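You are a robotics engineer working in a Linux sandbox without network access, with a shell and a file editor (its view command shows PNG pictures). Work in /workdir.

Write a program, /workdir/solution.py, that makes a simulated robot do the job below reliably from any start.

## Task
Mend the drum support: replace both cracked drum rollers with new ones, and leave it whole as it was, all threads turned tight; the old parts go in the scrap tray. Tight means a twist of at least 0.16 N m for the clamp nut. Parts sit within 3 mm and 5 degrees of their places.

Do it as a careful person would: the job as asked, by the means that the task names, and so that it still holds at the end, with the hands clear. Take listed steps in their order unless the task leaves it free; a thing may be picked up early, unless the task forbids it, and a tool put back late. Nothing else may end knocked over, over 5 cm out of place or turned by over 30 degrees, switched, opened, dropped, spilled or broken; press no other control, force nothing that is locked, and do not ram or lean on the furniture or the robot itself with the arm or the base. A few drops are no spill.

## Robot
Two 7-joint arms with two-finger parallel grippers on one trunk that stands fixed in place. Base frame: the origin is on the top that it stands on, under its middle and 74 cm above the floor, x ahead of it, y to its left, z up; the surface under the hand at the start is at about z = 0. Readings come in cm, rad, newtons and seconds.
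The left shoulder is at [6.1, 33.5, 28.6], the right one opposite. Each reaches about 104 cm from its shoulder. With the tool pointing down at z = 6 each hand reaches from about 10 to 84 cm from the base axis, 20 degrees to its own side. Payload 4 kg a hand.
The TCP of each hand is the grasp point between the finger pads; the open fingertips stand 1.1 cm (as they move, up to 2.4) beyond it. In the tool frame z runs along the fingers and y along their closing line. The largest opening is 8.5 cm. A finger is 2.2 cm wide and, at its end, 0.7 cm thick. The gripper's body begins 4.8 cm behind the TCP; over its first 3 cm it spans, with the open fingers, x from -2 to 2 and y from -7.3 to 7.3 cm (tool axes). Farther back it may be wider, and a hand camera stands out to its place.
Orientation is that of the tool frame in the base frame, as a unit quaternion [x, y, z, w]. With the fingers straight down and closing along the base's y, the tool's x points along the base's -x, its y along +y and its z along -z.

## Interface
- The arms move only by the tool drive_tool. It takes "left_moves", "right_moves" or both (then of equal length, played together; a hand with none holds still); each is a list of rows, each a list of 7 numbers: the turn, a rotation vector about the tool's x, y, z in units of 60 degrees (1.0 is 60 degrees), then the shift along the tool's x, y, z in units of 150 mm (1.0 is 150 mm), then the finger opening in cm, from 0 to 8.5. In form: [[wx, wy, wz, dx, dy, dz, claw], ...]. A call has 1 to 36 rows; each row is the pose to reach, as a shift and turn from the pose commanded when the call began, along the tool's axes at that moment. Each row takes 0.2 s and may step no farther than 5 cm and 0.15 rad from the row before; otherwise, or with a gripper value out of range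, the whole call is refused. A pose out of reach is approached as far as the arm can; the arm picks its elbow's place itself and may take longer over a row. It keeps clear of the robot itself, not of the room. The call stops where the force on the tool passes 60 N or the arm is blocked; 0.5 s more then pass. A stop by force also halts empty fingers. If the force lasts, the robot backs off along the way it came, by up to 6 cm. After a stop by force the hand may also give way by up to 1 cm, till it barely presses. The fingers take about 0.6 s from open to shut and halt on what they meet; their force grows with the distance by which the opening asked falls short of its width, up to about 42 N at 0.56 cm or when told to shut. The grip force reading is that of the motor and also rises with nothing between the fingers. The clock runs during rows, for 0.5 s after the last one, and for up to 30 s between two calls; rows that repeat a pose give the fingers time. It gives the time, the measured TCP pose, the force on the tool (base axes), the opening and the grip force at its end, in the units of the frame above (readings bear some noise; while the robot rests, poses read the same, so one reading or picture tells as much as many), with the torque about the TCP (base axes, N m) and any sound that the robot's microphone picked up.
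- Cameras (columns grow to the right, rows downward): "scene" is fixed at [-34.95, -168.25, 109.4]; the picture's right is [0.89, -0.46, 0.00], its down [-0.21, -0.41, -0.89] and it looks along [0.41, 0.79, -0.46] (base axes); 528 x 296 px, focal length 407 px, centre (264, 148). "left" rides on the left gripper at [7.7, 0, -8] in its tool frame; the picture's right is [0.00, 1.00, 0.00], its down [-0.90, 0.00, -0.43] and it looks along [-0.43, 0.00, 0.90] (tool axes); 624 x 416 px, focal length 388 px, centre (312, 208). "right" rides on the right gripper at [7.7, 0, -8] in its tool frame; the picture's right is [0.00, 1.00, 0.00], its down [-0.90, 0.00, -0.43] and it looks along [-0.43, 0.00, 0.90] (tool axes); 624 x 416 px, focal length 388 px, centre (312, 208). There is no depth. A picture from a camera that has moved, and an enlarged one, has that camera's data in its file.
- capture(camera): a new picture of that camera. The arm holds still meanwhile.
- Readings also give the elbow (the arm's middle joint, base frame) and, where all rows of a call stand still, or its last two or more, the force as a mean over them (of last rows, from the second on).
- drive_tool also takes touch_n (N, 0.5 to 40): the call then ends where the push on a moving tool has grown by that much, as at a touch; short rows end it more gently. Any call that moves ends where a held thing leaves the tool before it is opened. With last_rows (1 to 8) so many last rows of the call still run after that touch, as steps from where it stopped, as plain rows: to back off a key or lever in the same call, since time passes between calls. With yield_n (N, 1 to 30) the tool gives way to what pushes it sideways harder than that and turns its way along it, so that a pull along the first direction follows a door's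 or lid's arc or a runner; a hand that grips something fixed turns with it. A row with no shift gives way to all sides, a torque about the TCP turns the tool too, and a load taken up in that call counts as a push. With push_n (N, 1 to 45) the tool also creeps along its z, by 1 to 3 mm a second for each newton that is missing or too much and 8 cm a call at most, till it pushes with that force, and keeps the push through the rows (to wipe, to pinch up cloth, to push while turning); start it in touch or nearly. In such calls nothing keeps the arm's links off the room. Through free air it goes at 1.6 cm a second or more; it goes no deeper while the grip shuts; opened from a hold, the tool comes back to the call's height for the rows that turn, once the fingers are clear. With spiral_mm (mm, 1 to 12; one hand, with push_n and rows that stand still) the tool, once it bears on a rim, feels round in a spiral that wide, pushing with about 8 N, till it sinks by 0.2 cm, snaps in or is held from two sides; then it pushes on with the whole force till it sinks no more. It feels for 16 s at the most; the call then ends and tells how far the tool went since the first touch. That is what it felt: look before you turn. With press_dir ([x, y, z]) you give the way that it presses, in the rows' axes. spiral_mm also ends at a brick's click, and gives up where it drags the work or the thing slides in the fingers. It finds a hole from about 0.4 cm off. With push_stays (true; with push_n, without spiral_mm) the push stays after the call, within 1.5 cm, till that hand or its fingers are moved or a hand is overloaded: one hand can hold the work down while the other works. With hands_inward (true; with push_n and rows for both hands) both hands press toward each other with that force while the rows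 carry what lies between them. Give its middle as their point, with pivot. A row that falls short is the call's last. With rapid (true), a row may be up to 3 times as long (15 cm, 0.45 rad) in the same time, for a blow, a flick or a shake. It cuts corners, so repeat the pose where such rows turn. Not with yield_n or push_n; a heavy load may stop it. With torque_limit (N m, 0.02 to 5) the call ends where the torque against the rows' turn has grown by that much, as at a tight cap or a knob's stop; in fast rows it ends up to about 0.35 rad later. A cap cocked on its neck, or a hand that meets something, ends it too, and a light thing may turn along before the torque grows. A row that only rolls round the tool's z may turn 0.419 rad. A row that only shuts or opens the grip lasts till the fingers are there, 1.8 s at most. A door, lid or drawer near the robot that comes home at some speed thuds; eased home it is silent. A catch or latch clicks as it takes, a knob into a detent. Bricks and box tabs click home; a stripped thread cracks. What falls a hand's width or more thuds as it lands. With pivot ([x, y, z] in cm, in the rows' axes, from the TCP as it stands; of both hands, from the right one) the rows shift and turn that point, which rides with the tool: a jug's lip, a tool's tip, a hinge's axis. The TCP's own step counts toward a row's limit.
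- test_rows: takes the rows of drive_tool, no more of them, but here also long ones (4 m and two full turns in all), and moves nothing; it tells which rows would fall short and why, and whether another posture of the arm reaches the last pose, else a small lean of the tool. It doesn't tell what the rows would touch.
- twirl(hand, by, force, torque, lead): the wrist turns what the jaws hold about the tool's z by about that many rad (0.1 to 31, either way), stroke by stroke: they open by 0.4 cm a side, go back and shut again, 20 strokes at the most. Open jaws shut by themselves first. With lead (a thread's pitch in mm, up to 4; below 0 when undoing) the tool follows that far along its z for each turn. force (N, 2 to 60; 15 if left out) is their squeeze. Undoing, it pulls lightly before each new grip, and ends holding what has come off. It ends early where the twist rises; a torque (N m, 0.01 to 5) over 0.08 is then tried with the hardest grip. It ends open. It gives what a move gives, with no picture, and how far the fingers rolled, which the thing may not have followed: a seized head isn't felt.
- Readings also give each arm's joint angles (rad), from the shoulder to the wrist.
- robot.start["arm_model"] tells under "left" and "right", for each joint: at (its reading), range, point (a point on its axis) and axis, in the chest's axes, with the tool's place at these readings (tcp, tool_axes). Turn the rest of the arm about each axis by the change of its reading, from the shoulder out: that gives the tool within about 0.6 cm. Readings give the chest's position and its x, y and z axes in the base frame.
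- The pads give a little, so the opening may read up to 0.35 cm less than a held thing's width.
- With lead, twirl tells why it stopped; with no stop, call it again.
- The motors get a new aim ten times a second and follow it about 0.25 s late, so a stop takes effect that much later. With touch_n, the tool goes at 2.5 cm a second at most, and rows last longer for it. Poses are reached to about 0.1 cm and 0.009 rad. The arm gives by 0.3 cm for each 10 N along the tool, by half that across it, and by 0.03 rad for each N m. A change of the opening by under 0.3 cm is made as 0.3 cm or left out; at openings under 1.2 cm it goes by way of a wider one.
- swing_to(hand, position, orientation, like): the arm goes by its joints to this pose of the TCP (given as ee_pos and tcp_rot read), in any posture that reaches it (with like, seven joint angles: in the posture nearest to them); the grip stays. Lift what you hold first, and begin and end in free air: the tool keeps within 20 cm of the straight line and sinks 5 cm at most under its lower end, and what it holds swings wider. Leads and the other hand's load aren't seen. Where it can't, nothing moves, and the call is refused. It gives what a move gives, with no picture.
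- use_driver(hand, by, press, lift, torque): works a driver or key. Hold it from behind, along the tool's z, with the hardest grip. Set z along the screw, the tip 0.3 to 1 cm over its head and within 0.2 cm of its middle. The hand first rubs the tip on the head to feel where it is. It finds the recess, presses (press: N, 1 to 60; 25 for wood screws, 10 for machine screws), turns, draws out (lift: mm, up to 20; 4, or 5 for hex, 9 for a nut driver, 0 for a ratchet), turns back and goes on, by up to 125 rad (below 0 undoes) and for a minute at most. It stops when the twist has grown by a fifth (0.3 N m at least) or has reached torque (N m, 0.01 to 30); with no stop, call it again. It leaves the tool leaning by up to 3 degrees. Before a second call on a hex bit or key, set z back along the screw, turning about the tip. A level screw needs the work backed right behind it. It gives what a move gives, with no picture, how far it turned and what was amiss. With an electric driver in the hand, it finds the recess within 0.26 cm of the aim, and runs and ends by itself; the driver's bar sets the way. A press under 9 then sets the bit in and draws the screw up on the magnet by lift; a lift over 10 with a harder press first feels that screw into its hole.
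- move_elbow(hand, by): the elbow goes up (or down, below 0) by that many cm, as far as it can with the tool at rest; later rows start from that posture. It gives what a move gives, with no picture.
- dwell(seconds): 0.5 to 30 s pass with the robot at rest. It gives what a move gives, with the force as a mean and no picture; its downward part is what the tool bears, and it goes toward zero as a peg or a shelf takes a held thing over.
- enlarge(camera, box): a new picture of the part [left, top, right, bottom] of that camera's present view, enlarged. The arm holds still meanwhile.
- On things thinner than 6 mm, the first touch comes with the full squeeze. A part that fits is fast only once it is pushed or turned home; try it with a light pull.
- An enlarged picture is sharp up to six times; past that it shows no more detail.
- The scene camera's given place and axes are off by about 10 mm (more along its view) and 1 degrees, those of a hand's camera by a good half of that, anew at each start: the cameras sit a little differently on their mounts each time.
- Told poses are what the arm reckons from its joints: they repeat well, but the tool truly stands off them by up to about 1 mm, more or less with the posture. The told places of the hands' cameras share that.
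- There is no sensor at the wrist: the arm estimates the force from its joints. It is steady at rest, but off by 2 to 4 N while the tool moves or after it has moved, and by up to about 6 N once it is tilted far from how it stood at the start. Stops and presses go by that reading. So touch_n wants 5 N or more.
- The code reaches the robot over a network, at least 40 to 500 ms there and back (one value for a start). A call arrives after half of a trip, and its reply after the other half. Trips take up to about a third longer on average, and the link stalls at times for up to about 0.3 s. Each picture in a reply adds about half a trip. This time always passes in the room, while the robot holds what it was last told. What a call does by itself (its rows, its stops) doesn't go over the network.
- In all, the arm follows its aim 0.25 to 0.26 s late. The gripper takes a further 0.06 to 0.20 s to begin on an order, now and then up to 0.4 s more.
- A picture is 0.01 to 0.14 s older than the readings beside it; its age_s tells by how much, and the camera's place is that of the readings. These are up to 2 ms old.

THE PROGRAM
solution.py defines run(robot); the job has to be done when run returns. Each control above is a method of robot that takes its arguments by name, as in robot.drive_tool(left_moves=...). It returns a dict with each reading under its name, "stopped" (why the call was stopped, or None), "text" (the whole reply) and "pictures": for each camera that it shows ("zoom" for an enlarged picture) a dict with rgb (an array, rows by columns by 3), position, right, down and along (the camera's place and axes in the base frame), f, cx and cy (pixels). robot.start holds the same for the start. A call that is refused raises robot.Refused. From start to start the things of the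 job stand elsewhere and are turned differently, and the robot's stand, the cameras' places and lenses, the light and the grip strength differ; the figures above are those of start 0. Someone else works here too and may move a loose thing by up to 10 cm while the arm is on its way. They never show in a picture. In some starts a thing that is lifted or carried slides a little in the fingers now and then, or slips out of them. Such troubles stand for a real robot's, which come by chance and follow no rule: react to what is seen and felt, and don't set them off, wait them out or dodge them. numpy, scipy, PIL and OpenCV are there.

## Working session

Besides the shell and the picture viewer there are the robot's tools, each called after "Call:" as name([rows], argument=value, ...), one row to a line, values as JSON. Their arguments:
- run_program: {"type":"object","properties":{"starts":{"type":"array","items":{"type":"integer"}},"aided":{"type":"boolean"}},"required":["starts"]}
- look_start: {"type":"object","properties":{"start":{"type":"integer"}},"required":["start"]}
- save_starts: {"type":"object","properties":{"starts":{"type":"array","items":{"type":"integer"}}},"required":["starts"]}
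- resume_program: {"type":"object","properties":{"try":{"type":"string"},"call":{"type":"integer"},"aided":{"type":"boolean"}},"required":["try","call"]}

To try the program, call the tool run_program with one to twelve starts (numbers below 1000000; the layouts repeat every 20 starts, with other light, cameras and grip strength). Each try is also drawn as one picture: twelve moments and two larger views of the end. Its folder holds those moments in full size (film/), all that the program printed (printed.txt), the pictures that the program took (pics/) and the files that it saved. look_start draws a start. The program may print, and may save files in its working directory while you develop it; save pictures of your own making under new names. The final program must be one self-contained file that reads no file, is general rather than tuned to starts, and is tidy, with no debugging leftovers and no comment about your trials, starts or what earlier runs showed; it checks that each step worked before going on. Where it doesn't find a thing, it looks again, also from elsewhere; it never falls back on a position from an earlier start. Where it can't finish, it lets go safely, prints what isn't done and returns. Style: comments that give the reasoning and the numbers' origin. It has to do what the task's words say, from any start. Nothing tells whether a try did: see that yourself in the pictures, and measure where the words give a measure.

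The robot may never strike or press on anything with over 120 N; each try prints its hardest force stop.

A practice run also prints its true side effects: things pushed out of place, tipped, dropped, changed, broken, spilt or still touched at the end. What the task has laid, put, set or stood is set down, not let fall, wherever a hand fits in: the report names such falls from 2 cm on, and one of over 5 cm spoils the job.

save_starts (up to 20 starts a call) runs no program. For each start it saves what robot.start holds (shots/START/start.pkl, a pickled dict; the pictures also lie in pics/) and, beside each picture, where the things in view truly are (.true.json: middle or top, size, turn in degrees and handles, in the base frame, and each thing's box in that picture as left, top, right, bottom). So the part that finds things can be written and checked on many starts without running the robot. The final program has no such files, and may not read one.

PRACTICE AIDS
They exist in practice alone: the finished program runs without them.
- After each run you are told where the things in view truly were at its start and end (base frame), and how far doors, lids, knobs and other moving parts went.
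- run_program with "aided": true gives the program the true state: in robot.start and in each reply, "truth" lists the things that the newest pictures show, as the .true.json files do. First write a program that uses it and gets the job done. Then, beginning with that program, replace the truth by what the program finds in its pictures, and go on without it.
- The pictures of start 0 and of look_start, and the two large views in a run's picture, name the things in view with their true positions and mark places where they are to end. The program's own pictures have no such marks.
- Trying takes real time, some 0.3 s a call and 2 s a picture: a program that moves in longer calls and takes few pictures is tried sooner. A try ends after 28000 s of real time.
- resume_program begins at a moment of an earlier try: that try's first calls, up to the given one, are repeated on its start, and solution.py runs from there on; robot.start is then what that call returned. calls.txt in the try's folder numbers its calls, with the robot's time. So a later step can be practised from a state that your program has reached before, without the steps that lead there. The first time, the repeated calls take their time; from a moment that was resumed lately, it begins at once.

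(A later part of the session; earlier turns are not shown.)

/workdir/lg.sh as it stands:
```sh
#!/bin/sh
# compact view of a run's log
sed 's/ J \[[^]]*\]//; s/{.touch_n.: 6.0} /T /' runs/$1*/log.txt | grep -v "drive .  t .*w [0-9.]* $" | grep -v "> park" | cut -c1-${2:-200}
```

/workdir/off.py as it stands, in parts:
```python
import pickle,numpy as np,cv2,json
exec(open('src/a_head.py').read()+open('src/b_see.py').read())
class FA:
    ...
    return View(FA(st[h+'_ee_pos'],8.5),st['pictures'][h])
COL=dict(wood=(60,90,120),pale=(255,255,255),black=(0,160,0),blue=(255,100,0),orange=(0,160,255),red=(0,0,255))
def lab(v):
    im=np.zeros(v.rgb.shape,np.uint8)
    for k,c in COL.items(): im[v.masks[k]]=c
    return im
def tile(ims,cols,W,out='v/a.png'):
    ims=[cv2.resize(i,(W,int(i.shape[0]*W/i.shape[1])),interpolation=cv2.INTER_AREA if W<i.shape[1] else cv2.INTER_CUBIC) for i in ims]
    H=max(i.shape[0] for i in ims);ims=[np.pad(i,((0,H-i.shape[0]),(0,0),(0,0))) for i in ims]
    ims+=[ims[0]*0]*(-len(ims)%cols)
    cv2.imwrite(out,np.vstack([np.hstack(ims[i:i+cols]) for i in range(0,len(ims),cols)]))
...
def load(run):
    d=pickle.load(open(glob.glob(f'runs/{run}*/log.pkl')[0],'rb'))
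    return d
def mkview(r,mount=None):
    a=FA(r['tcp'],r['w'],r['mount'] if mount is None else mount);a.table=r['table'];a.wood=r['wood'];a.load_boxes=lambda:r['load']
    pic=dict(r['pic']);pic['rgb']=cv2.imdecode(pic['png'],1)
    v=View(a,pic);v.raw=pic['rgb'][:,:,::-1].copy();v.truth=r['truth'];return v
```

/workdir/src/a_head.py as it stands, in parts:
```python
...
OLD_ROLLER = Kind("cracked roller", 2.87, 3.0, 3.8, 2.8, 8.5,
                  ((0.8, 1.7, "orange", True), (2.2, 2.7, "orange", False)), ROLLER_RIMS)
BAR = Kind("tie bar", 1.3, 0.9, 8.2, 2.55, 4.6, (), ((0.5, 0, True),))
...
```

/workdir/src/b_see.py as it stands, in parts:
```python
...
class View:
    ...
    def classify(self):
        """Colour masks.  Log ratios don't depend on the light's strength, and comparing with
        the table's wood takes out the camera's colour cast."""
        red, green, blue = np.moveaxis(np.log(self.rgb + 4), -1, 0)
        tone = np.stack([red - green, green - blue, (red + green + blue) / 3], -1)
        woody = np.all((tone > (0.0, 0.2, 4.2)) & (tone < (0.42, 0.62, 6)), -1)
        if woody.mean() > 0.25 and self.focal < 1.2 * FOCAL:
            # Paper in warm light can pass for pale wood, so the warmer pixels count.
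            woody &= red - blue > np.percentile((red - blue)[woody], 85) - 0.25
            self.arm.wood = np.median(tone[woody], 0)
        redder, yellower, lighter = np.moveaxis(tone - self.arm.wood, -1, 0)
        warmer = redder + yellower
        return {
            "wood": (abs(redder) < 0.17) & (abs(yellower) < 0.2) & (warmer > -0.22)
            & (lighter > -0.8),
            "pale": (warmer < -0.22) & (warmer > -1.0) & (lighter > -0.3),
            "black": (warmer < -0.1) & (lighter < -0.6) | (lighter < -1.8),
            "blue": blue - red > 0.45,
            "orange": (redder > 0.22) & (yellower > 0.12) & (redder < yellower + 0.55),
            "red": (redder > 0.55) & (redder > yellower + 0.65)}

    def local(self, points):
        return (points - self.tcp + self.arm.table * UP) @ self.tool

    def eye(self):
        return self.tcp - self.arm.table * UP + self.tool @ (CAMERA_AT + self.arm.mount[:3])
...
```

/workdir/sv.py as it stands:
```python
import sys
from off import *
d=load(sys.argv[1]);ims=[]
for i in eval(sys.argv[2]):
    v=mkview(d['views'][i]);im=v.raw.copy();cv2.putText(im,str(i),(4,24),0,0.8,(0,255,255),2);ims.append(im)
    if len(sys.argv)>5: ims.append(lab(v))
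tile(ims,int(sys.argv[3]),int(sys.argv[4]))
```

```bash
cd /workdir && python scan.py 011; python scan.py 010; cat runs/011_start7/printed.txt | head -20; grep -n "^> bring" runs/011_start12/log.txt; tail -5 runs/011_start12/log.txt | cut -c1-200
```

```text
011_start10 new1 fit: Slipped('the new roller slipped out of the fingers')[16.61, 26.13, 8.27] | new1 fit:search | new1 fit:replan | nut1 fit:inhand0.26/1.04 | nut1 fit:sp
011_start12 new0 fit:replan | new1 fit:replan | spacer0 fit:sp | bar fit:search | bar fit:replan | bar fit:search | bar fit:search | bar fit:search | bar fit:search | bar fit:search | bar fit: Trouble('the tie bar could not be gripped')[45.15, -0.1, 33.87]
011_start13 
011_start2 spacer0 fit:replan | bar fit:sp!h_n': 10, 'spiral_mm': 4} t 1145.3 p [55.12, -8.01
011_start7 new0 fit:replan | new0 fit:search | new0 fit:short | new0 fit:short | new0 fit:short | new0 fit: Trouble('the left hand did not get to [10.6 31.8 34. ]')[11.8, 29.71, 34.04]
011_start8 bar fit:search | bar fit:replan | bar fit:sp!h_n': 10, 'spiral_mm': 4} t 1039.1 p [55.21, 8.08, | nut0 fit:inhand0.30/1.09 | nut0 fit:sp!h_n': 10, 'spiral_mm': 4} t 1092.5 p [54.88, -4.96 | nut1 fit:sp
010_start0 new1 fit:replan | new1 fit:sp | bar fit:sp | nut1 fit:sp
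Stopped: the left hand did not get to [10.6 31.8 34. ].  Not done: fit the right new roller; fit the left new roller; refit the right spacer; refit the left spacer; refit the tie bar; refit and tighten the right clamp nut; refit and tighten the left clamp nut; look the work over.
132:> bring  clamp nut0@[60.08, -9.9, 9.1] aside
152:> bring  clamp nut1@[60.05, 10.1, 9.1] aside
172:> bring  tie barNone@[60.07, 0.1, 8.2] aside
188:> bring  spacer0@[60.08, -9.9, 6.8] aside
207:> bring  spacer1@[60.05, 10.1, 6.8] aside
225:> bring  cracked roller0@[60.08, -9.9, 3.8] scrap
245:> bring  cracked roller1@[60.05, 10.1, 3.8] scrap
262:> bring  new roller0@[71.36, 7.1, 0.0] fit
309:> bring  new roller1@[78.88, 39.07, 0.0] fit
351:> bring  spacer0@[42.49, -27.39, 0.0] fit
377:> bring  spacer1@[52.04, 25.08, 0.0] fit
401:> bring  tie barNone@[45.22, 0.03, 0.0] fit
< bring RAISED Trouble('the tie bar could not be gripped')
> withdraw 
 > park  left
  #306 drive l  t 1243.9 p [29.03, 49.36, 38.26] F [-1.8, 0.8, -1.2] w 4.64 J [0.2, -0.1, 0.7, 1.7, 0.1, 1.5, 2.3] 
  #307 drive l  t 1245.1 p [29.0, 49.55, 38.04] F [-1.4, -0.8, -1.3] w 4.64 J [0.2, -0.1, 0.7, 1.7, 0.1, 1.5, 2.4] 
```

```bash
cd /workdir && grep -n "#19[0-9]\|V4[45]" runs/011_start7/log.txt | cut -c1-260; sed -n 185,200p runs/011_start7/calls.txt | cut -c1-200; python sv.py 011_start7 "[44,45,46,47,48,49]" 3 520
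```

```text
275:  #190 drive r  t 875.6 p [30.91, 4.36, 14.88] F [-0.4, -0.1, 0.2] w 8.53 J [0.6, 0.6, -0.6, 1.7, 0.4, 1.0, 2.3] 
276:  #191 V44 roller[30.8, 4.0, 1.5]t0
277:   = fit_rims V44 [30.67, 3.95, 3.0] -> ([30.76, 4.01, 3.0],1.21)
278:  = sight  V44 new roller0@[30.76, 4.01, 0.0] 13 -> True
279:  #192 drive r  t 877.0 p [30.76, 4.18, 14.89] F [-0.2, -0.2, -1.4] w 8.53 J [0.6, 0.6, -0.6, 1.7, 0.4, 1.0, 2.3] 
280:  #193 drive r {'touch_n': 6.0} t 885.0 p [30.8, 4.06, 3.22] F [0.7, 0.2, 2.1] w 8.55 J [0.7, 0.8, -0.5, 1.8, 0.6, 0.7, 2.2] ['TOUCH']
281:  #194 drive r {'touch_n': 6.0} t 886.1 p [30.68, 4.21, 3.07] F [0.3, -0.1, 4.6] w 8.61 J [0.7, 0.8, -0.5, 1.8, 0.6, 0.6, 2.2] 
282:  #195 drive r  t 887.5 p [30.72, 4.04, 2.77] F [-1.0, -0.9, -0.2] w 0.0 J [0.7, 0.8, -0.5, 1.8, 0.6, 0.7, 2.2] 
283:  #196 drive r  t 888.9 p [30.68, 4.08, 2.8] F [0.4, 0.6, -1.5] w 8.53 J [0.7, 0.8, -0.5, 1.8, 0.6, 0.7, 2.2] 
284:  #197 drive r  t 893.1 p [30.69, 4.01, 14.95] F [-0.5, 1.4, 0.4] w 8.53 J [0.6, 0.6, -0.6, 1.7, 0.4, 1.0, 2.3] 
286:  #198 drive r  t 894.6 p [30.74, 4.01, 14.96] F [0.4, 0.0, -1.1] w 8.53 J [0.6, 0.6, -0.6, 1.7, 0.4, 1.0, 2.2] 
287:  #199 V45
288:  = sight  V45 new roller0@[30.76, 4.01, 0.0] 13 -> False
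185 856.7 s drive_tool
186 864.8 s drive_tool
187 866.1 s drive_tool
188 867.5 s drive_tool
189 870.8 s drive_tool
190 875.6 s drive_tool
191 875.8 s capture
192 877.0 s drive_tool
193 885.0 s drive_tool
194 886.1 s drive_tool
195 887.5 s drive_tool
196 888.9 s drive_tool
197 893.1 s drive_tool
198 894.6 s drive_tool
199 895.0 s capture
200 899.7 s drive_tool
```

View /workdir/v/a.png

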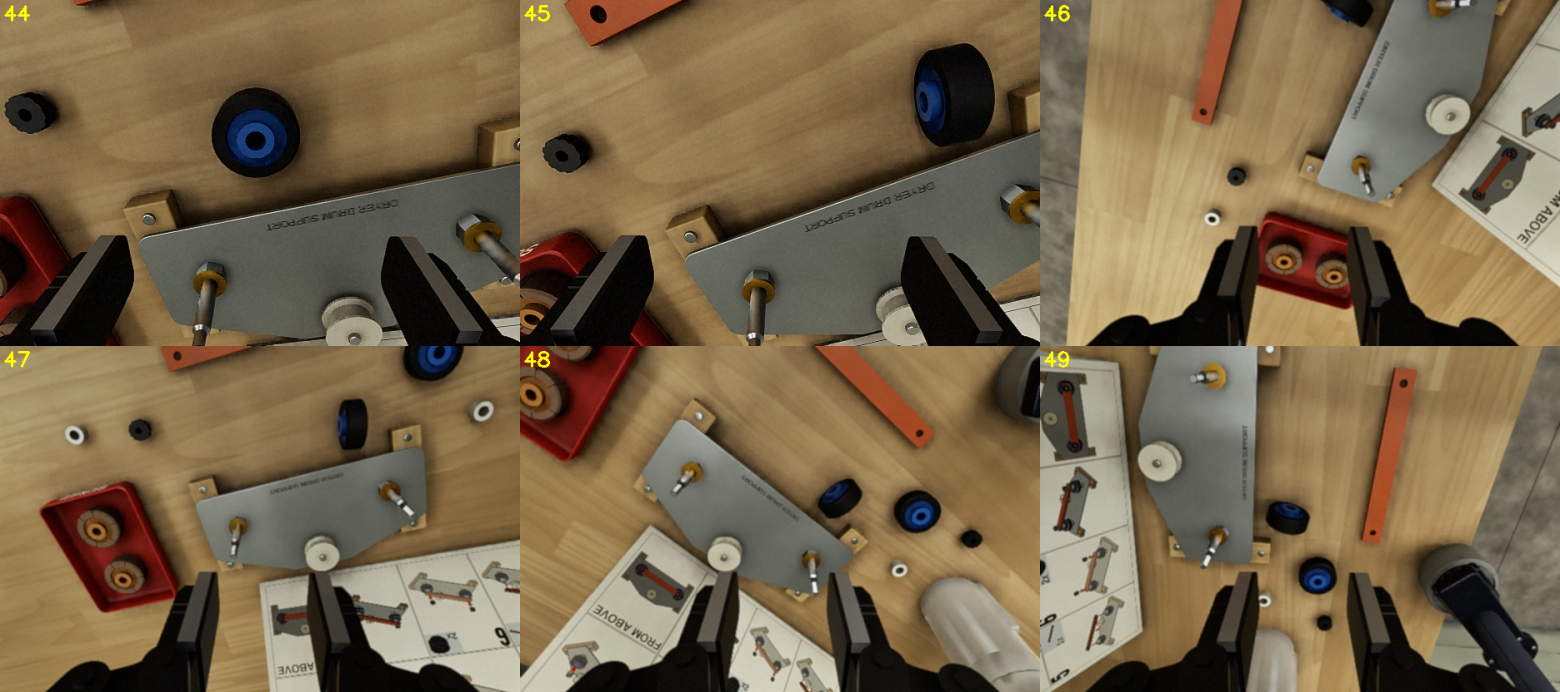

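```bash
cd /workdir && python - <<'E'
import re
p='src/b_see.py';s=open(p).read()
old=s[s.index('        warmer = redder + yellower\n'):s.index('    def local(self')]
new='''        warmer = redder + yellower
        # Glare adds white, which leaves this hue alone: 0.08 the tray, 0.32 the bar, 0.52 old hubs.
        hue = (self.rgb[..., 1] - self.rgb[..., 2]) / np.maximum(np.ptp(self.rgb, axis=-1), 1)
        return {
            "wood": (abs(redder) < 0.17) & (abs(yellower) < 0.2) & (warmer > -0.22)
            & (lighter > -0.8),
            "pale": (warmer < -0.22) & (warmer > -1.0) & (lighter > -0.3),
            "black": (warmer < -0.1) & (lighter < -0.6) | (lighter < -1.8),
            "blue": blue - red > 0.45,
            "amber": (redder > 0.08) & (warmer > 0.3) & (hue > 0.36),
            "orange": (redder > 0.2) & (hue > 0.18) & (hue < 0.44) & (lighter > -1.0),
            "red": (redder > 0.35) & (hue < 0.18)}

'''
s=s.replace(old,new);open(p,'w').write(s)
p='src/a_head.py';s=open(p).read()
s=s.replace('((0.8, 1.7, "orange", True), (2.2, 2.7, "orange", False))','((0.8, 1.7, "amber", True), (2.2, 2.7, "amber", False))')
open(p,'w').write(s)
p='off.py';s=open(p).read()
s=s.replace('orange=(0,160,255)','amber=(0,255,255),orange=(0,140,255)');open(p,'w').write(s)
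E
grep -n "V[0-9]* *tie bar\|sight.*tie bar" runs/011_start12/log.txt | head -8 | cut -c1-160; grep -n "sight.*tie bar" runs/011_start8/log.txt | head -3 | cut -c1-160; grep -n "red \[" runs/011_start{12,8,13}/log.txt | cut -c1-160
```

```text
405:  #272 V50 tie bar[45.1, -0.1, 0.5]t0
407:  = sight  V50 tie barNone@[45.22, 0.03, 0.0] 13 -> False
415:   = sight  V51 tie barNone@[45.21, 0.06, 0.0] 60 -> True
419:  #278 V52 tie bar[45.1, -0.1, 0.5]t0
421:  = sight  V52 tie barNone@[45.21, 0.06, 0.0] 13 -> False
429:   = sight  V53 tie barNone@[45.23, 0.11, 0.0] 60 -> True
433:  #284 V54 tie bar[45.1, -0.1, 0.5]t0
435:  = sight  V54 tie barNone@[45.23, 0.11, 0.0] 13 -> False
364:  = sight  V48 tie barNone@[41.05, 4.99, 0.0] 13 -> False
372:   = sight  V49 tie barNone@[41.13, 4.83, 0.0] 60 -> True
379:  = sight  V50 tie barNone@[41.12, 4.94, 0.0] 13 -> True
runs/011_start12/log.txt:130: = find_slab (V2,V3,V4,V5,V6,V7) red [60.07, 0.1, 0.0] -> ([60.07, -29.15, 0.0],0.00,0.94)
runs/011_start12/log.txt:238:  = find_slab (V38) red [60.07, -29.15, 0.0] -> ([60.07, -29.15, 0.0],0.00,0.67)
runs/011_start12/log.txt:255:  = find_slab (V39) red [60.07, -29.15, 0.0] -> ([60.07, -28.9, 0.0],0.00,0.45)
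runs/011_start8/log.txt:129: = find_slab (V2,V3,V4,V5,V6,V7) red [55.06, 5.03, 0.0] -> ([55.06, -23.97, 0.0],0.00,0.93)
runs/011_start8/log.txt:234:  = find_slab (V38) red [55.06, -23.97, 0.0] -> ([55.06, -23.97, 0.0],0.00,0.63)
runs/011_start8/log.txt:252:  = find_slab (V39) red [55.06, -23.97, 0.0] -> ([55.06, -23.97, 0.0],0.00,0.43)
runs/011_start13/log.txt:127: = find_slab (V3,V4,V5,V6,V7,V8) red [60.09, -4.93, 0.0] -> ([60.09, -34.18, 0.0],0.00,0.94)
runs/011_start13/log.txt:232:  = find_slab (V37) red [60.09, -34.18, 0.0] -> ([60.09, -33.93, 0.0],0.00,0.67)
runs/011_start13/log.txt:249:  = find_slab (V38) red [60.09, -33.93, 0.0] -> ([60.09, -33.93, 0.0],0.00,0.43)
```

```bash
cd /workdir && cat > t8.py <<'E'
from off import *
import sys
ims=[]
for run,i in eval(sys.argv[1]):
    v=mkview(load(run)['views'][i]);ims+=[v.raw,lab(v)]
tile(ims,int(sys.argv[2]),int(sys.argv[3]))
E
python t8.py "[('011_start12',50),('011_start12',51),('011_start8',48),('011_start12',39),('011_start7',47),('011_start13',-1)]" 4 400
```

```text
(no output)
```

View /workdir/v/a.png

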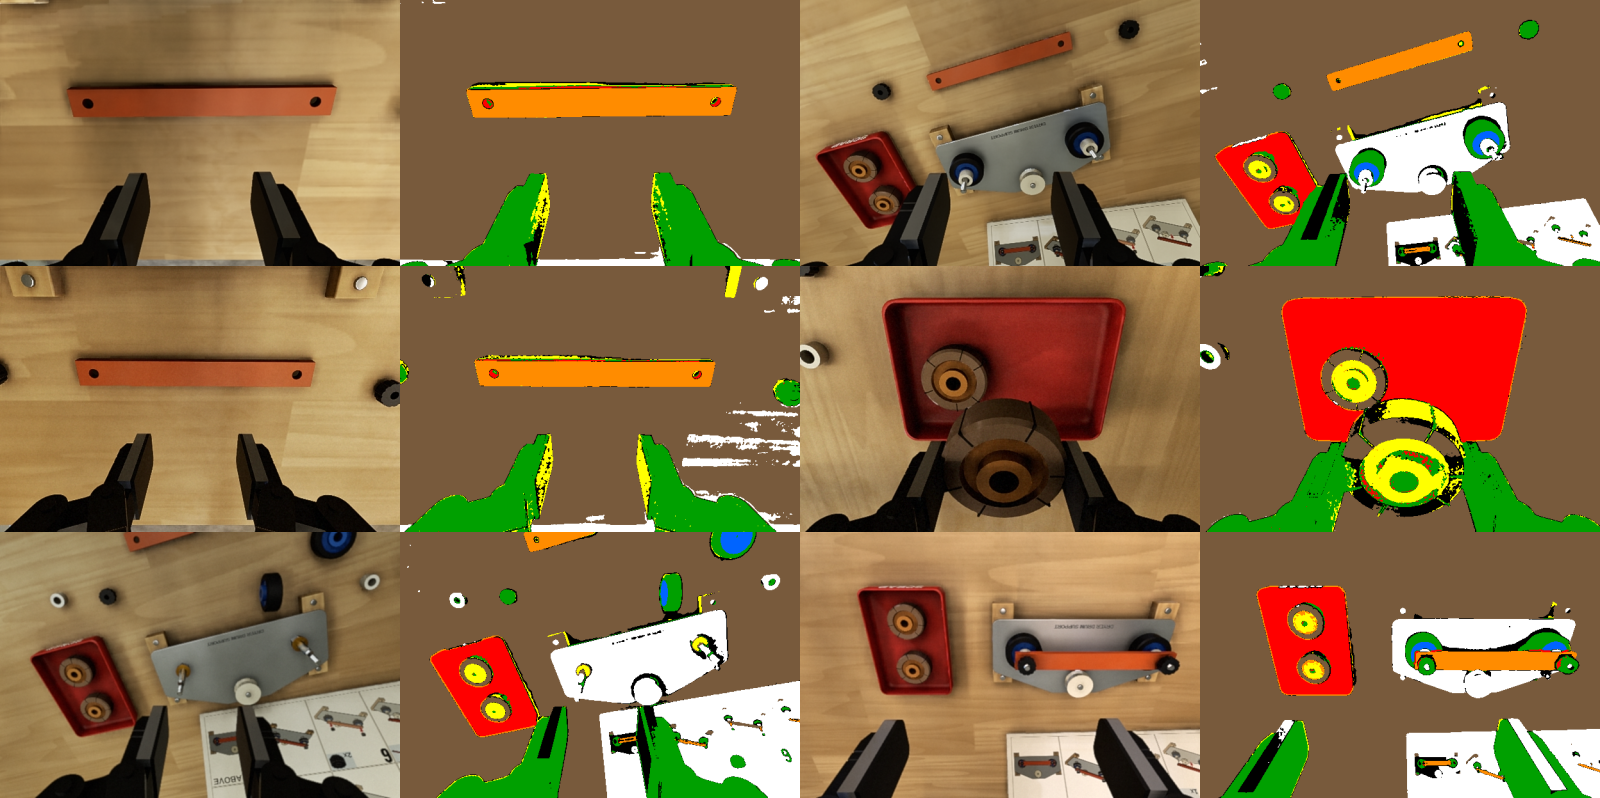

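```bash
cd /workdir && grep -n "spiral_mm" runs/011_start{2,8}/log.txt | cut -c1-620; grep -n -A6 "spiral_mm" runs/011_start8/log.txt | sed 's/ J \[[^]]*\]//' | cut -c1-150 | head -30
```

```text
runs/011_start2/log.txt:402:  #270 drive r {'push_n': 10, 'spiral_mm': 4} t 1145.3 p [55.12, -8.01, 10.75] F [-14.0, 5.0, 7.7] w 2.6 J [-2.1, -1.2, -1.6, 1.4, -1.2, 1.6, -1.2] ['the right tool went since the first touch: [0.04, -0.03, -0.05]']
runs/011_start8/log.txt:393:  #260 drive l {'push_n': 10, 'spiral_mm': 4} t 1039.1 p [55.21, 8.08, 10.66] F [-10.6, 6.4, 4.6] w 2.6 J [0.9, 0.9, 0.8, 1.4, -0.6, 1.1, -1.6] ['the left tool went since the first touch: [0.04, -0.01, -0.11]']
runs/011_start8/log.txt:418:  #276 drive r {'push_n': 10, 'spiral_mm': 4} t 1092.5 p [54.88, -4.96, 12.39] F [4.4, 12.3, 8.0] w 2.4 J [0.2, 0.9, -0.7, 1.3, 0.6, 1.1, 2.0] ['the right tool went since the first touch: [-0.01, -0.01, -0.07]']
runs/011_start8/log.txt:451:  #297 drive l {'push_n': 10, 'spiral_mm': 4} t 1301.9 p [55.19, 15.08, 12.53] F [-0.7, -2.3, 1.6] w 2.4 J [0.5, 0.7, 0.3, 1.5, -0.2, 1.0, 2.5] ['the left tool went since the first touch: [-0.08, 0.04, -1.15]', 'stopped in row 2 (left hand): it sank and bears again, or is held from two sides; the commanded pose is now the measured one']
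393:  #260 drive l {'push_n': 10, 'spiral_mm': 4} t 1039.1 p [55.21, 8.08, 10.66] F [-10.6, 6.4, 4.6] w 2.6 ['the left tool went since the first touch
394-  #261 drive l  t 1041.2 p [55.48, 7.79, 10.45] F [-2.4, 0.4, -0.6] w 4.0 
395-  #262 drive l  t 1043.0 p [55.49, 7.8, 15.0] F [-0.6, -1.3, -4.7] w 4.0 
396-> bring  clamp nut0@[39.05, -14.89, 0.0] fit
397- > pick  clamp nut0@[39.05, -14.89, 0.0] fit
398-  = plan_pick  clamp nut0@[39.05, -14.89, 0.0] fit -> (right,[39.05, -14.89, 2.7],-15.53,0)
399-  > park  left
--
418:  #276 drive r {'push_n': 10, 'spiral_mm': 4} t 1092.5 p [54.88, -4.96, 12.39] F [4.4, 12.3, 8.0] w 2.4 ['the right tool went since the first touc
419-  #277 drive r  t 1094.3 p [54.75, -5.66, 11.94] F [1.2, 4.7, 1.9] w 3.8 
420-  > tighten  right clamp nut0@[55.03, -4.98, 9.1]
421-   #278 drive r  t 1095.2 p [55.07, -5.25, 12.62] F [-0.7, -0.6, 0.5] w 3.76 
422-   #279 drive r  t 1096.1 p [54.96, -5.0, 12.73] F [0.3, -0.6, 0.4] w 3.76 
423-   #280 twirl r {'by': 16, 'lead': 1.25, 'force': 20, 'torque': 0.3} t 1158.7 p [55.02, -4.97, 12.44] F [0.0, 1.2, 0.0] w 3.6 ['fingers rolled: 16
424-   #281 twirl r {'by': 16, 'lead': 1.25, 'force': 20, 'torque': 0.3} t 1220.5 p [55.07, -4.99, 12.07] F [-0.4, 0.4, -0.3] w 3.6 ['fingers rolled: 
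--
451:  #297 drive l {'push_n': 10, 'spiral_mm': 4} t 1301.9 p [55.19, 15.08, 12.53] F [-0.7, -2.3, 1.6] w 2.4 ['the left tool went since the first touc
452-  #298 drive l  t 1303.2 p [55.19, 15.08, 12.53] F [-1.5, -1.4, 0.6] w 3.8 
453-  > tighten  left clamp nut1@[55.07, 15.03, 9.1]
454-   #299 drive l  t 1304.1 p [55.06, 15.1, 12.74] F [-1.7, -0.1, 0.1] w 3.8 
455-   #300 twirl l {'by': 16, 'lead': 1.25, 'force': 20, 'torque': 0.3} t 1364.6 p [55.04, 15.05, 12.35] F [-1.7, -0.6, -0.5] w 3.6 ['fingers rolled:
456-   #301 twirl l {'by': 16, 'lead': 1.25, 'force': 20, 'torque': 0.3} t 1424.5 p [55.08, 15.06, 12.0] F [-1.9, -0.1, -2.0] w 3.68 ['fingers rolled:
457-   #302 twirl l {'by': 16, 'lead': 1.25, 'force': 20, 'torque': 0.3} t 1490.2 p [55.1, 15.13, 11.65] F [-1.3, -2.5, -2.8] w 3.68 ['fingers rolled:
```

```bash
cd /workdir && ./lg.sh 011_start12 170 | sed -n '/> bring  new roller0/,/> bring  spacer0@\[42/p' | cut -c1-170; ./lg.sh 011_start2 170 | sed -n '/> bring  spacer0.*fit/,/> fit/p' | cut -c1-170;  ./lg.sh 010 170 | sed -n '/> bring  new roller1.*fit/,/> fit/p' | cut -c1-170
```

```text
> bring  new roller0@[71.36, 7.1, 0.0] fit
 > pick  new roller0@[71.36, 7.1, 0.0] fit
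  = plan_pick  new roller0@[71.36, 7.1, 0.0] fit -> (left,[71.36, 7.1, 2.8],12.97,-8)
  #185 V40 roller[71.4, 7.0, 1.5]t0
   = fit_rims V40 [71.36, 7.25, 3.0] -> ([71.46, 7.2, 3.0],1.13)
  = sight  V40 new roller0@[71.46, 7.2, 0.0] 13 -> True
  #188 drive l T t 907.2 p [71.51, 7.22, 2.8] F [-1.3, 1.2, 0.4] w 8.53 
 > set_aside  left new roller0@[71.46, 7.2, 0.0] fit
   #193 drive l T t 925.6 p [35.19, -9.42, 2.8] F [-1.6, 1.3, 1.4] w 5.75 ['TOUCH']
   #194 drive l T t 927.1 p [35.19, -9.43, 2.8] F [-1.9, 2.0, 2.1] w 5.75 ['TOUCH']
  = set_down  left [35.08, -9.43, 0.0] -20.98 -> True
 > pick  new roller0@[35.15, -9.42, 0.0] fit
  = plan_pick  new roller0@[35.15, -9.42, 0.0] fit -> (right,[35.15, -9.42, 2.8],-5.34,0)
  #200 V41 roller[35.0, -9.5, 1.5]t0
   = fit_rims V41 [35.0, -9.42, 3.0] -> ([35.05, -9.38, 3.0],1.09)
  = sight  V41 new roller0@[35.05, -9.38, 0.0] 13 -> True
  #202 drive r T t 953.7 p [34.87, -9.33, 2.68] F [0.2, 0.6, 0.7] w 8.53 
 > fit  right new roller0@[35.05, -9.38, 0.0]
   #206 V42 roller[59.9, -10.0, 13.7]t0 thrust washer[60.0, -10.0, 3.7]t0
   = fit_rims V42 [59.95, -9.92, 15.17] 1.00 -> ([59.92, -9.9, 15.17],1.29)
  = hole_in_hand  right -> [0.09, -0.04, 0.24]
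  #208 drive r T t 969.7 p [59.87, -9.94, 6.46] F [-1.7, 0.6, 1.3] w 5.67 ['TOUCH']
  #209 drive r T t 971.3 p [59.9, -9.92, 6.47] F [-1.5, 0.7, 0.8] w 5.67 ['TOUCH']
> bring  new roller1@[78.88, 39.07, 0.0] fit
 > pick  new roller1@[78.88, 39.07, 0.0] fit
  = plan_pick  new roller1@[78.88, 39.07, 0.0] fit -> (left,[78.88, 39.07, 2.8],29.38,-8)
  #215 V43 roller[79.0, 39.1, 1.5]t0
   = fit_rims V43 [78.88, 39.22, 3.0] -> ([78.94, 39.23, 3.0],1.20)
  = sight  V43 new roller1@[78.94, 39.23, 0.0] 13 -> True
  #217 drive l T t 995.1 p [78.94, 39.09, 3.05] F [-2.5, -0.8, 0.5] w 8.53 
 > set_aside  left new roller1@[78.94, 39.23, 0.0] fit
   #222 drive l T t 1015.3 p [35.21, 10.05, 3.07] F [-2.3, 0.8, 0.9] w 5.65 ['TOUCH']
   #223 drive l T t 1016.8 p [35.21, 10.02, 3.07] F [-2.1, 0.3, 1.5] w 5.65 ['TOUCH']
  = set_down  left [35.05, 10.07, 0.0] 136.01 -> True
 > pick  new roller1@[35.18, 10.06, 0.0] fit
  = plan_pick  new roller1@[35.18, 10.06, 0.0] fit -> (left,[35.18, 10.06, 2.8],6.13,0)
  #227 V44 roller[35.1, 10.0, 1.5]t0
   = fit_rims V44 [35.03, 10.21, 3.0] -> ([35.11, 10.15, 3.0],1.16)
  = sight  V44 new roller1@[35.11, 10.15, 0.0] 13 -> True
  #229 drive l T t 1035.9 p [35.14, 10.06, 2.82] F [-1.6, 0.3, 0.0] w 8.53 
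 > fit  left new roller1@[35.11, 10.15, 0.0]
   #233 V45 thrust washer[60.0, 10.0, 3.7]t0 roller[60.0, 10.1, 13.7]t1
   = fit_rims V45 [59.97, 10.2, 15.16] 1.00 -> ([60.03, 10.19, 15.16],1.38)
  = hole_in_hand  left -> [0.01, -0.02, 0.19]
  #235 drive l T t 1052.4 p [60.0, 10.14, 6.64] F [-0.3, -1.4, -1.0] w 5.67 ['TOUCH']
  #236 drive l T t 1054.0 p [60.07, 10.18, 6.58] F [-2.6, -1.1, 2.3] w 5.67 ['TOUCH']
> bring  spacer0@[42.49, -27.39, 0.0] fit
> bring  spacer0@[37.93, -31.57, 0.0] fit
 > pick  spacer0@[37.93, -31.57, 0.0] fit
  = plan_pick  spacer0@[37.93, -31.57, 0.0] fit -> (right,[37.93, -31.57, 2.65],-31.54,0)
  #218 V44 spacer[37.9, -31.6, 0.7]t0
   = fit_rims V44 [37.93, -31.57, 1.4] -> ([37.84, -31.47, 1.4],1.38)
  = sight  V44 spacer0@[37.84, -31.47, 0.0] 13 -> True
  #220 drive r T t 998.9 p [37.75, -31.38, 2.65] F [-1.6, 0.1, -1.6] w 4.44 
  = plan_pick  spacer0@[37.84, -31.47, 0.0] fit -> (right,[37.84, -31.47, 2.65],-41.33,0)
  #225 V45
   = fit_rims V45 [35.29, -37.77, 1.4] -> ([35.17, -37.42, 1.4],1.24)
  = sight  V45 spacer0@[35.17, -37.42, 0.0] 13 -> True
  = plan_pick  spacer0@[35.17, -37.42, 0.0] fit -> (right,[35.17, -37.42, 2.65],-52.67,0)
  #227 V46 spacer[35.2, -37.5, 0.7]t0
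   = fit_rims V46 [35.32, -37.57, 1.4] -> ([35.19, -37.44, 1.4],1.36)
  = sight  V46 spacer0@[35.19, -37.44, 0.0] 13 -> True
  #229 drive r T t 1020.7 p [35.1, -37.29, 2.68] F [0.4, -1.1, -1.3] w 4.44 
 > fit  right spacer0@[35.19, -37.44, 0.0]
> bring  new roller1@[72.61, 27.74, 0.0] fit
 > pick  new roller1@[72.61, 27.74, 0.0] fit
  = plan_pick  new roller1@[72.61, 27.74, 0.0] fit -> (left,[72.61, 27.74, 2.8],40.05,0)
  #203 V42 roller[72.4, 27.6, 1.5]t0
   = fit_rims V42 [72.46, 27.58, 3.0] -> ([72.48, 27.56, 3.0],1.05)
  = sight  V42 new roller1@[72.48, 27.56, 0.0] 13 -> True
  #205 drive l T t 872.8 p [72.45, 27.43, 2.93] F [-0.4, -0.3, -0.3] w 8.5 
  = plan_pick  new roller1@[72.48, 27.56, 0.0] fit -> (left,[72.48, 27.56, 2.8],39.88,0)
  #210 V43
   = fit_rims V43 [72.93, 20.21, 3.0] -> ([72.88, 20.24, 3.0],1.16)
  = sight  V43 new roller1@[72.88, 20.24, 0.0] 13 -> True
  = plan_pick  new roller1@[72.88, 20.24, 0.0] fit -> (left,[72.88, 20.24, 2.8],33.77,0)
  #214 V44 roller[72.8, 20.4, 1.5]t0
   = fit_rims V44 [72.88, 20.39, 3.0] -> ([72.81, 20.34, 3.0],1.02)
  = sight  V44 new roller1@[72.81, 20.34, 0.0] 13 -> True
  #216 drive l T t 894.0 p [72.77, 20.3, 2.95] F [-0.9, 1.0, -0.4] w 8.5 
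 > fit  left new roller1@[72.81, 20.34, 0.0]
```

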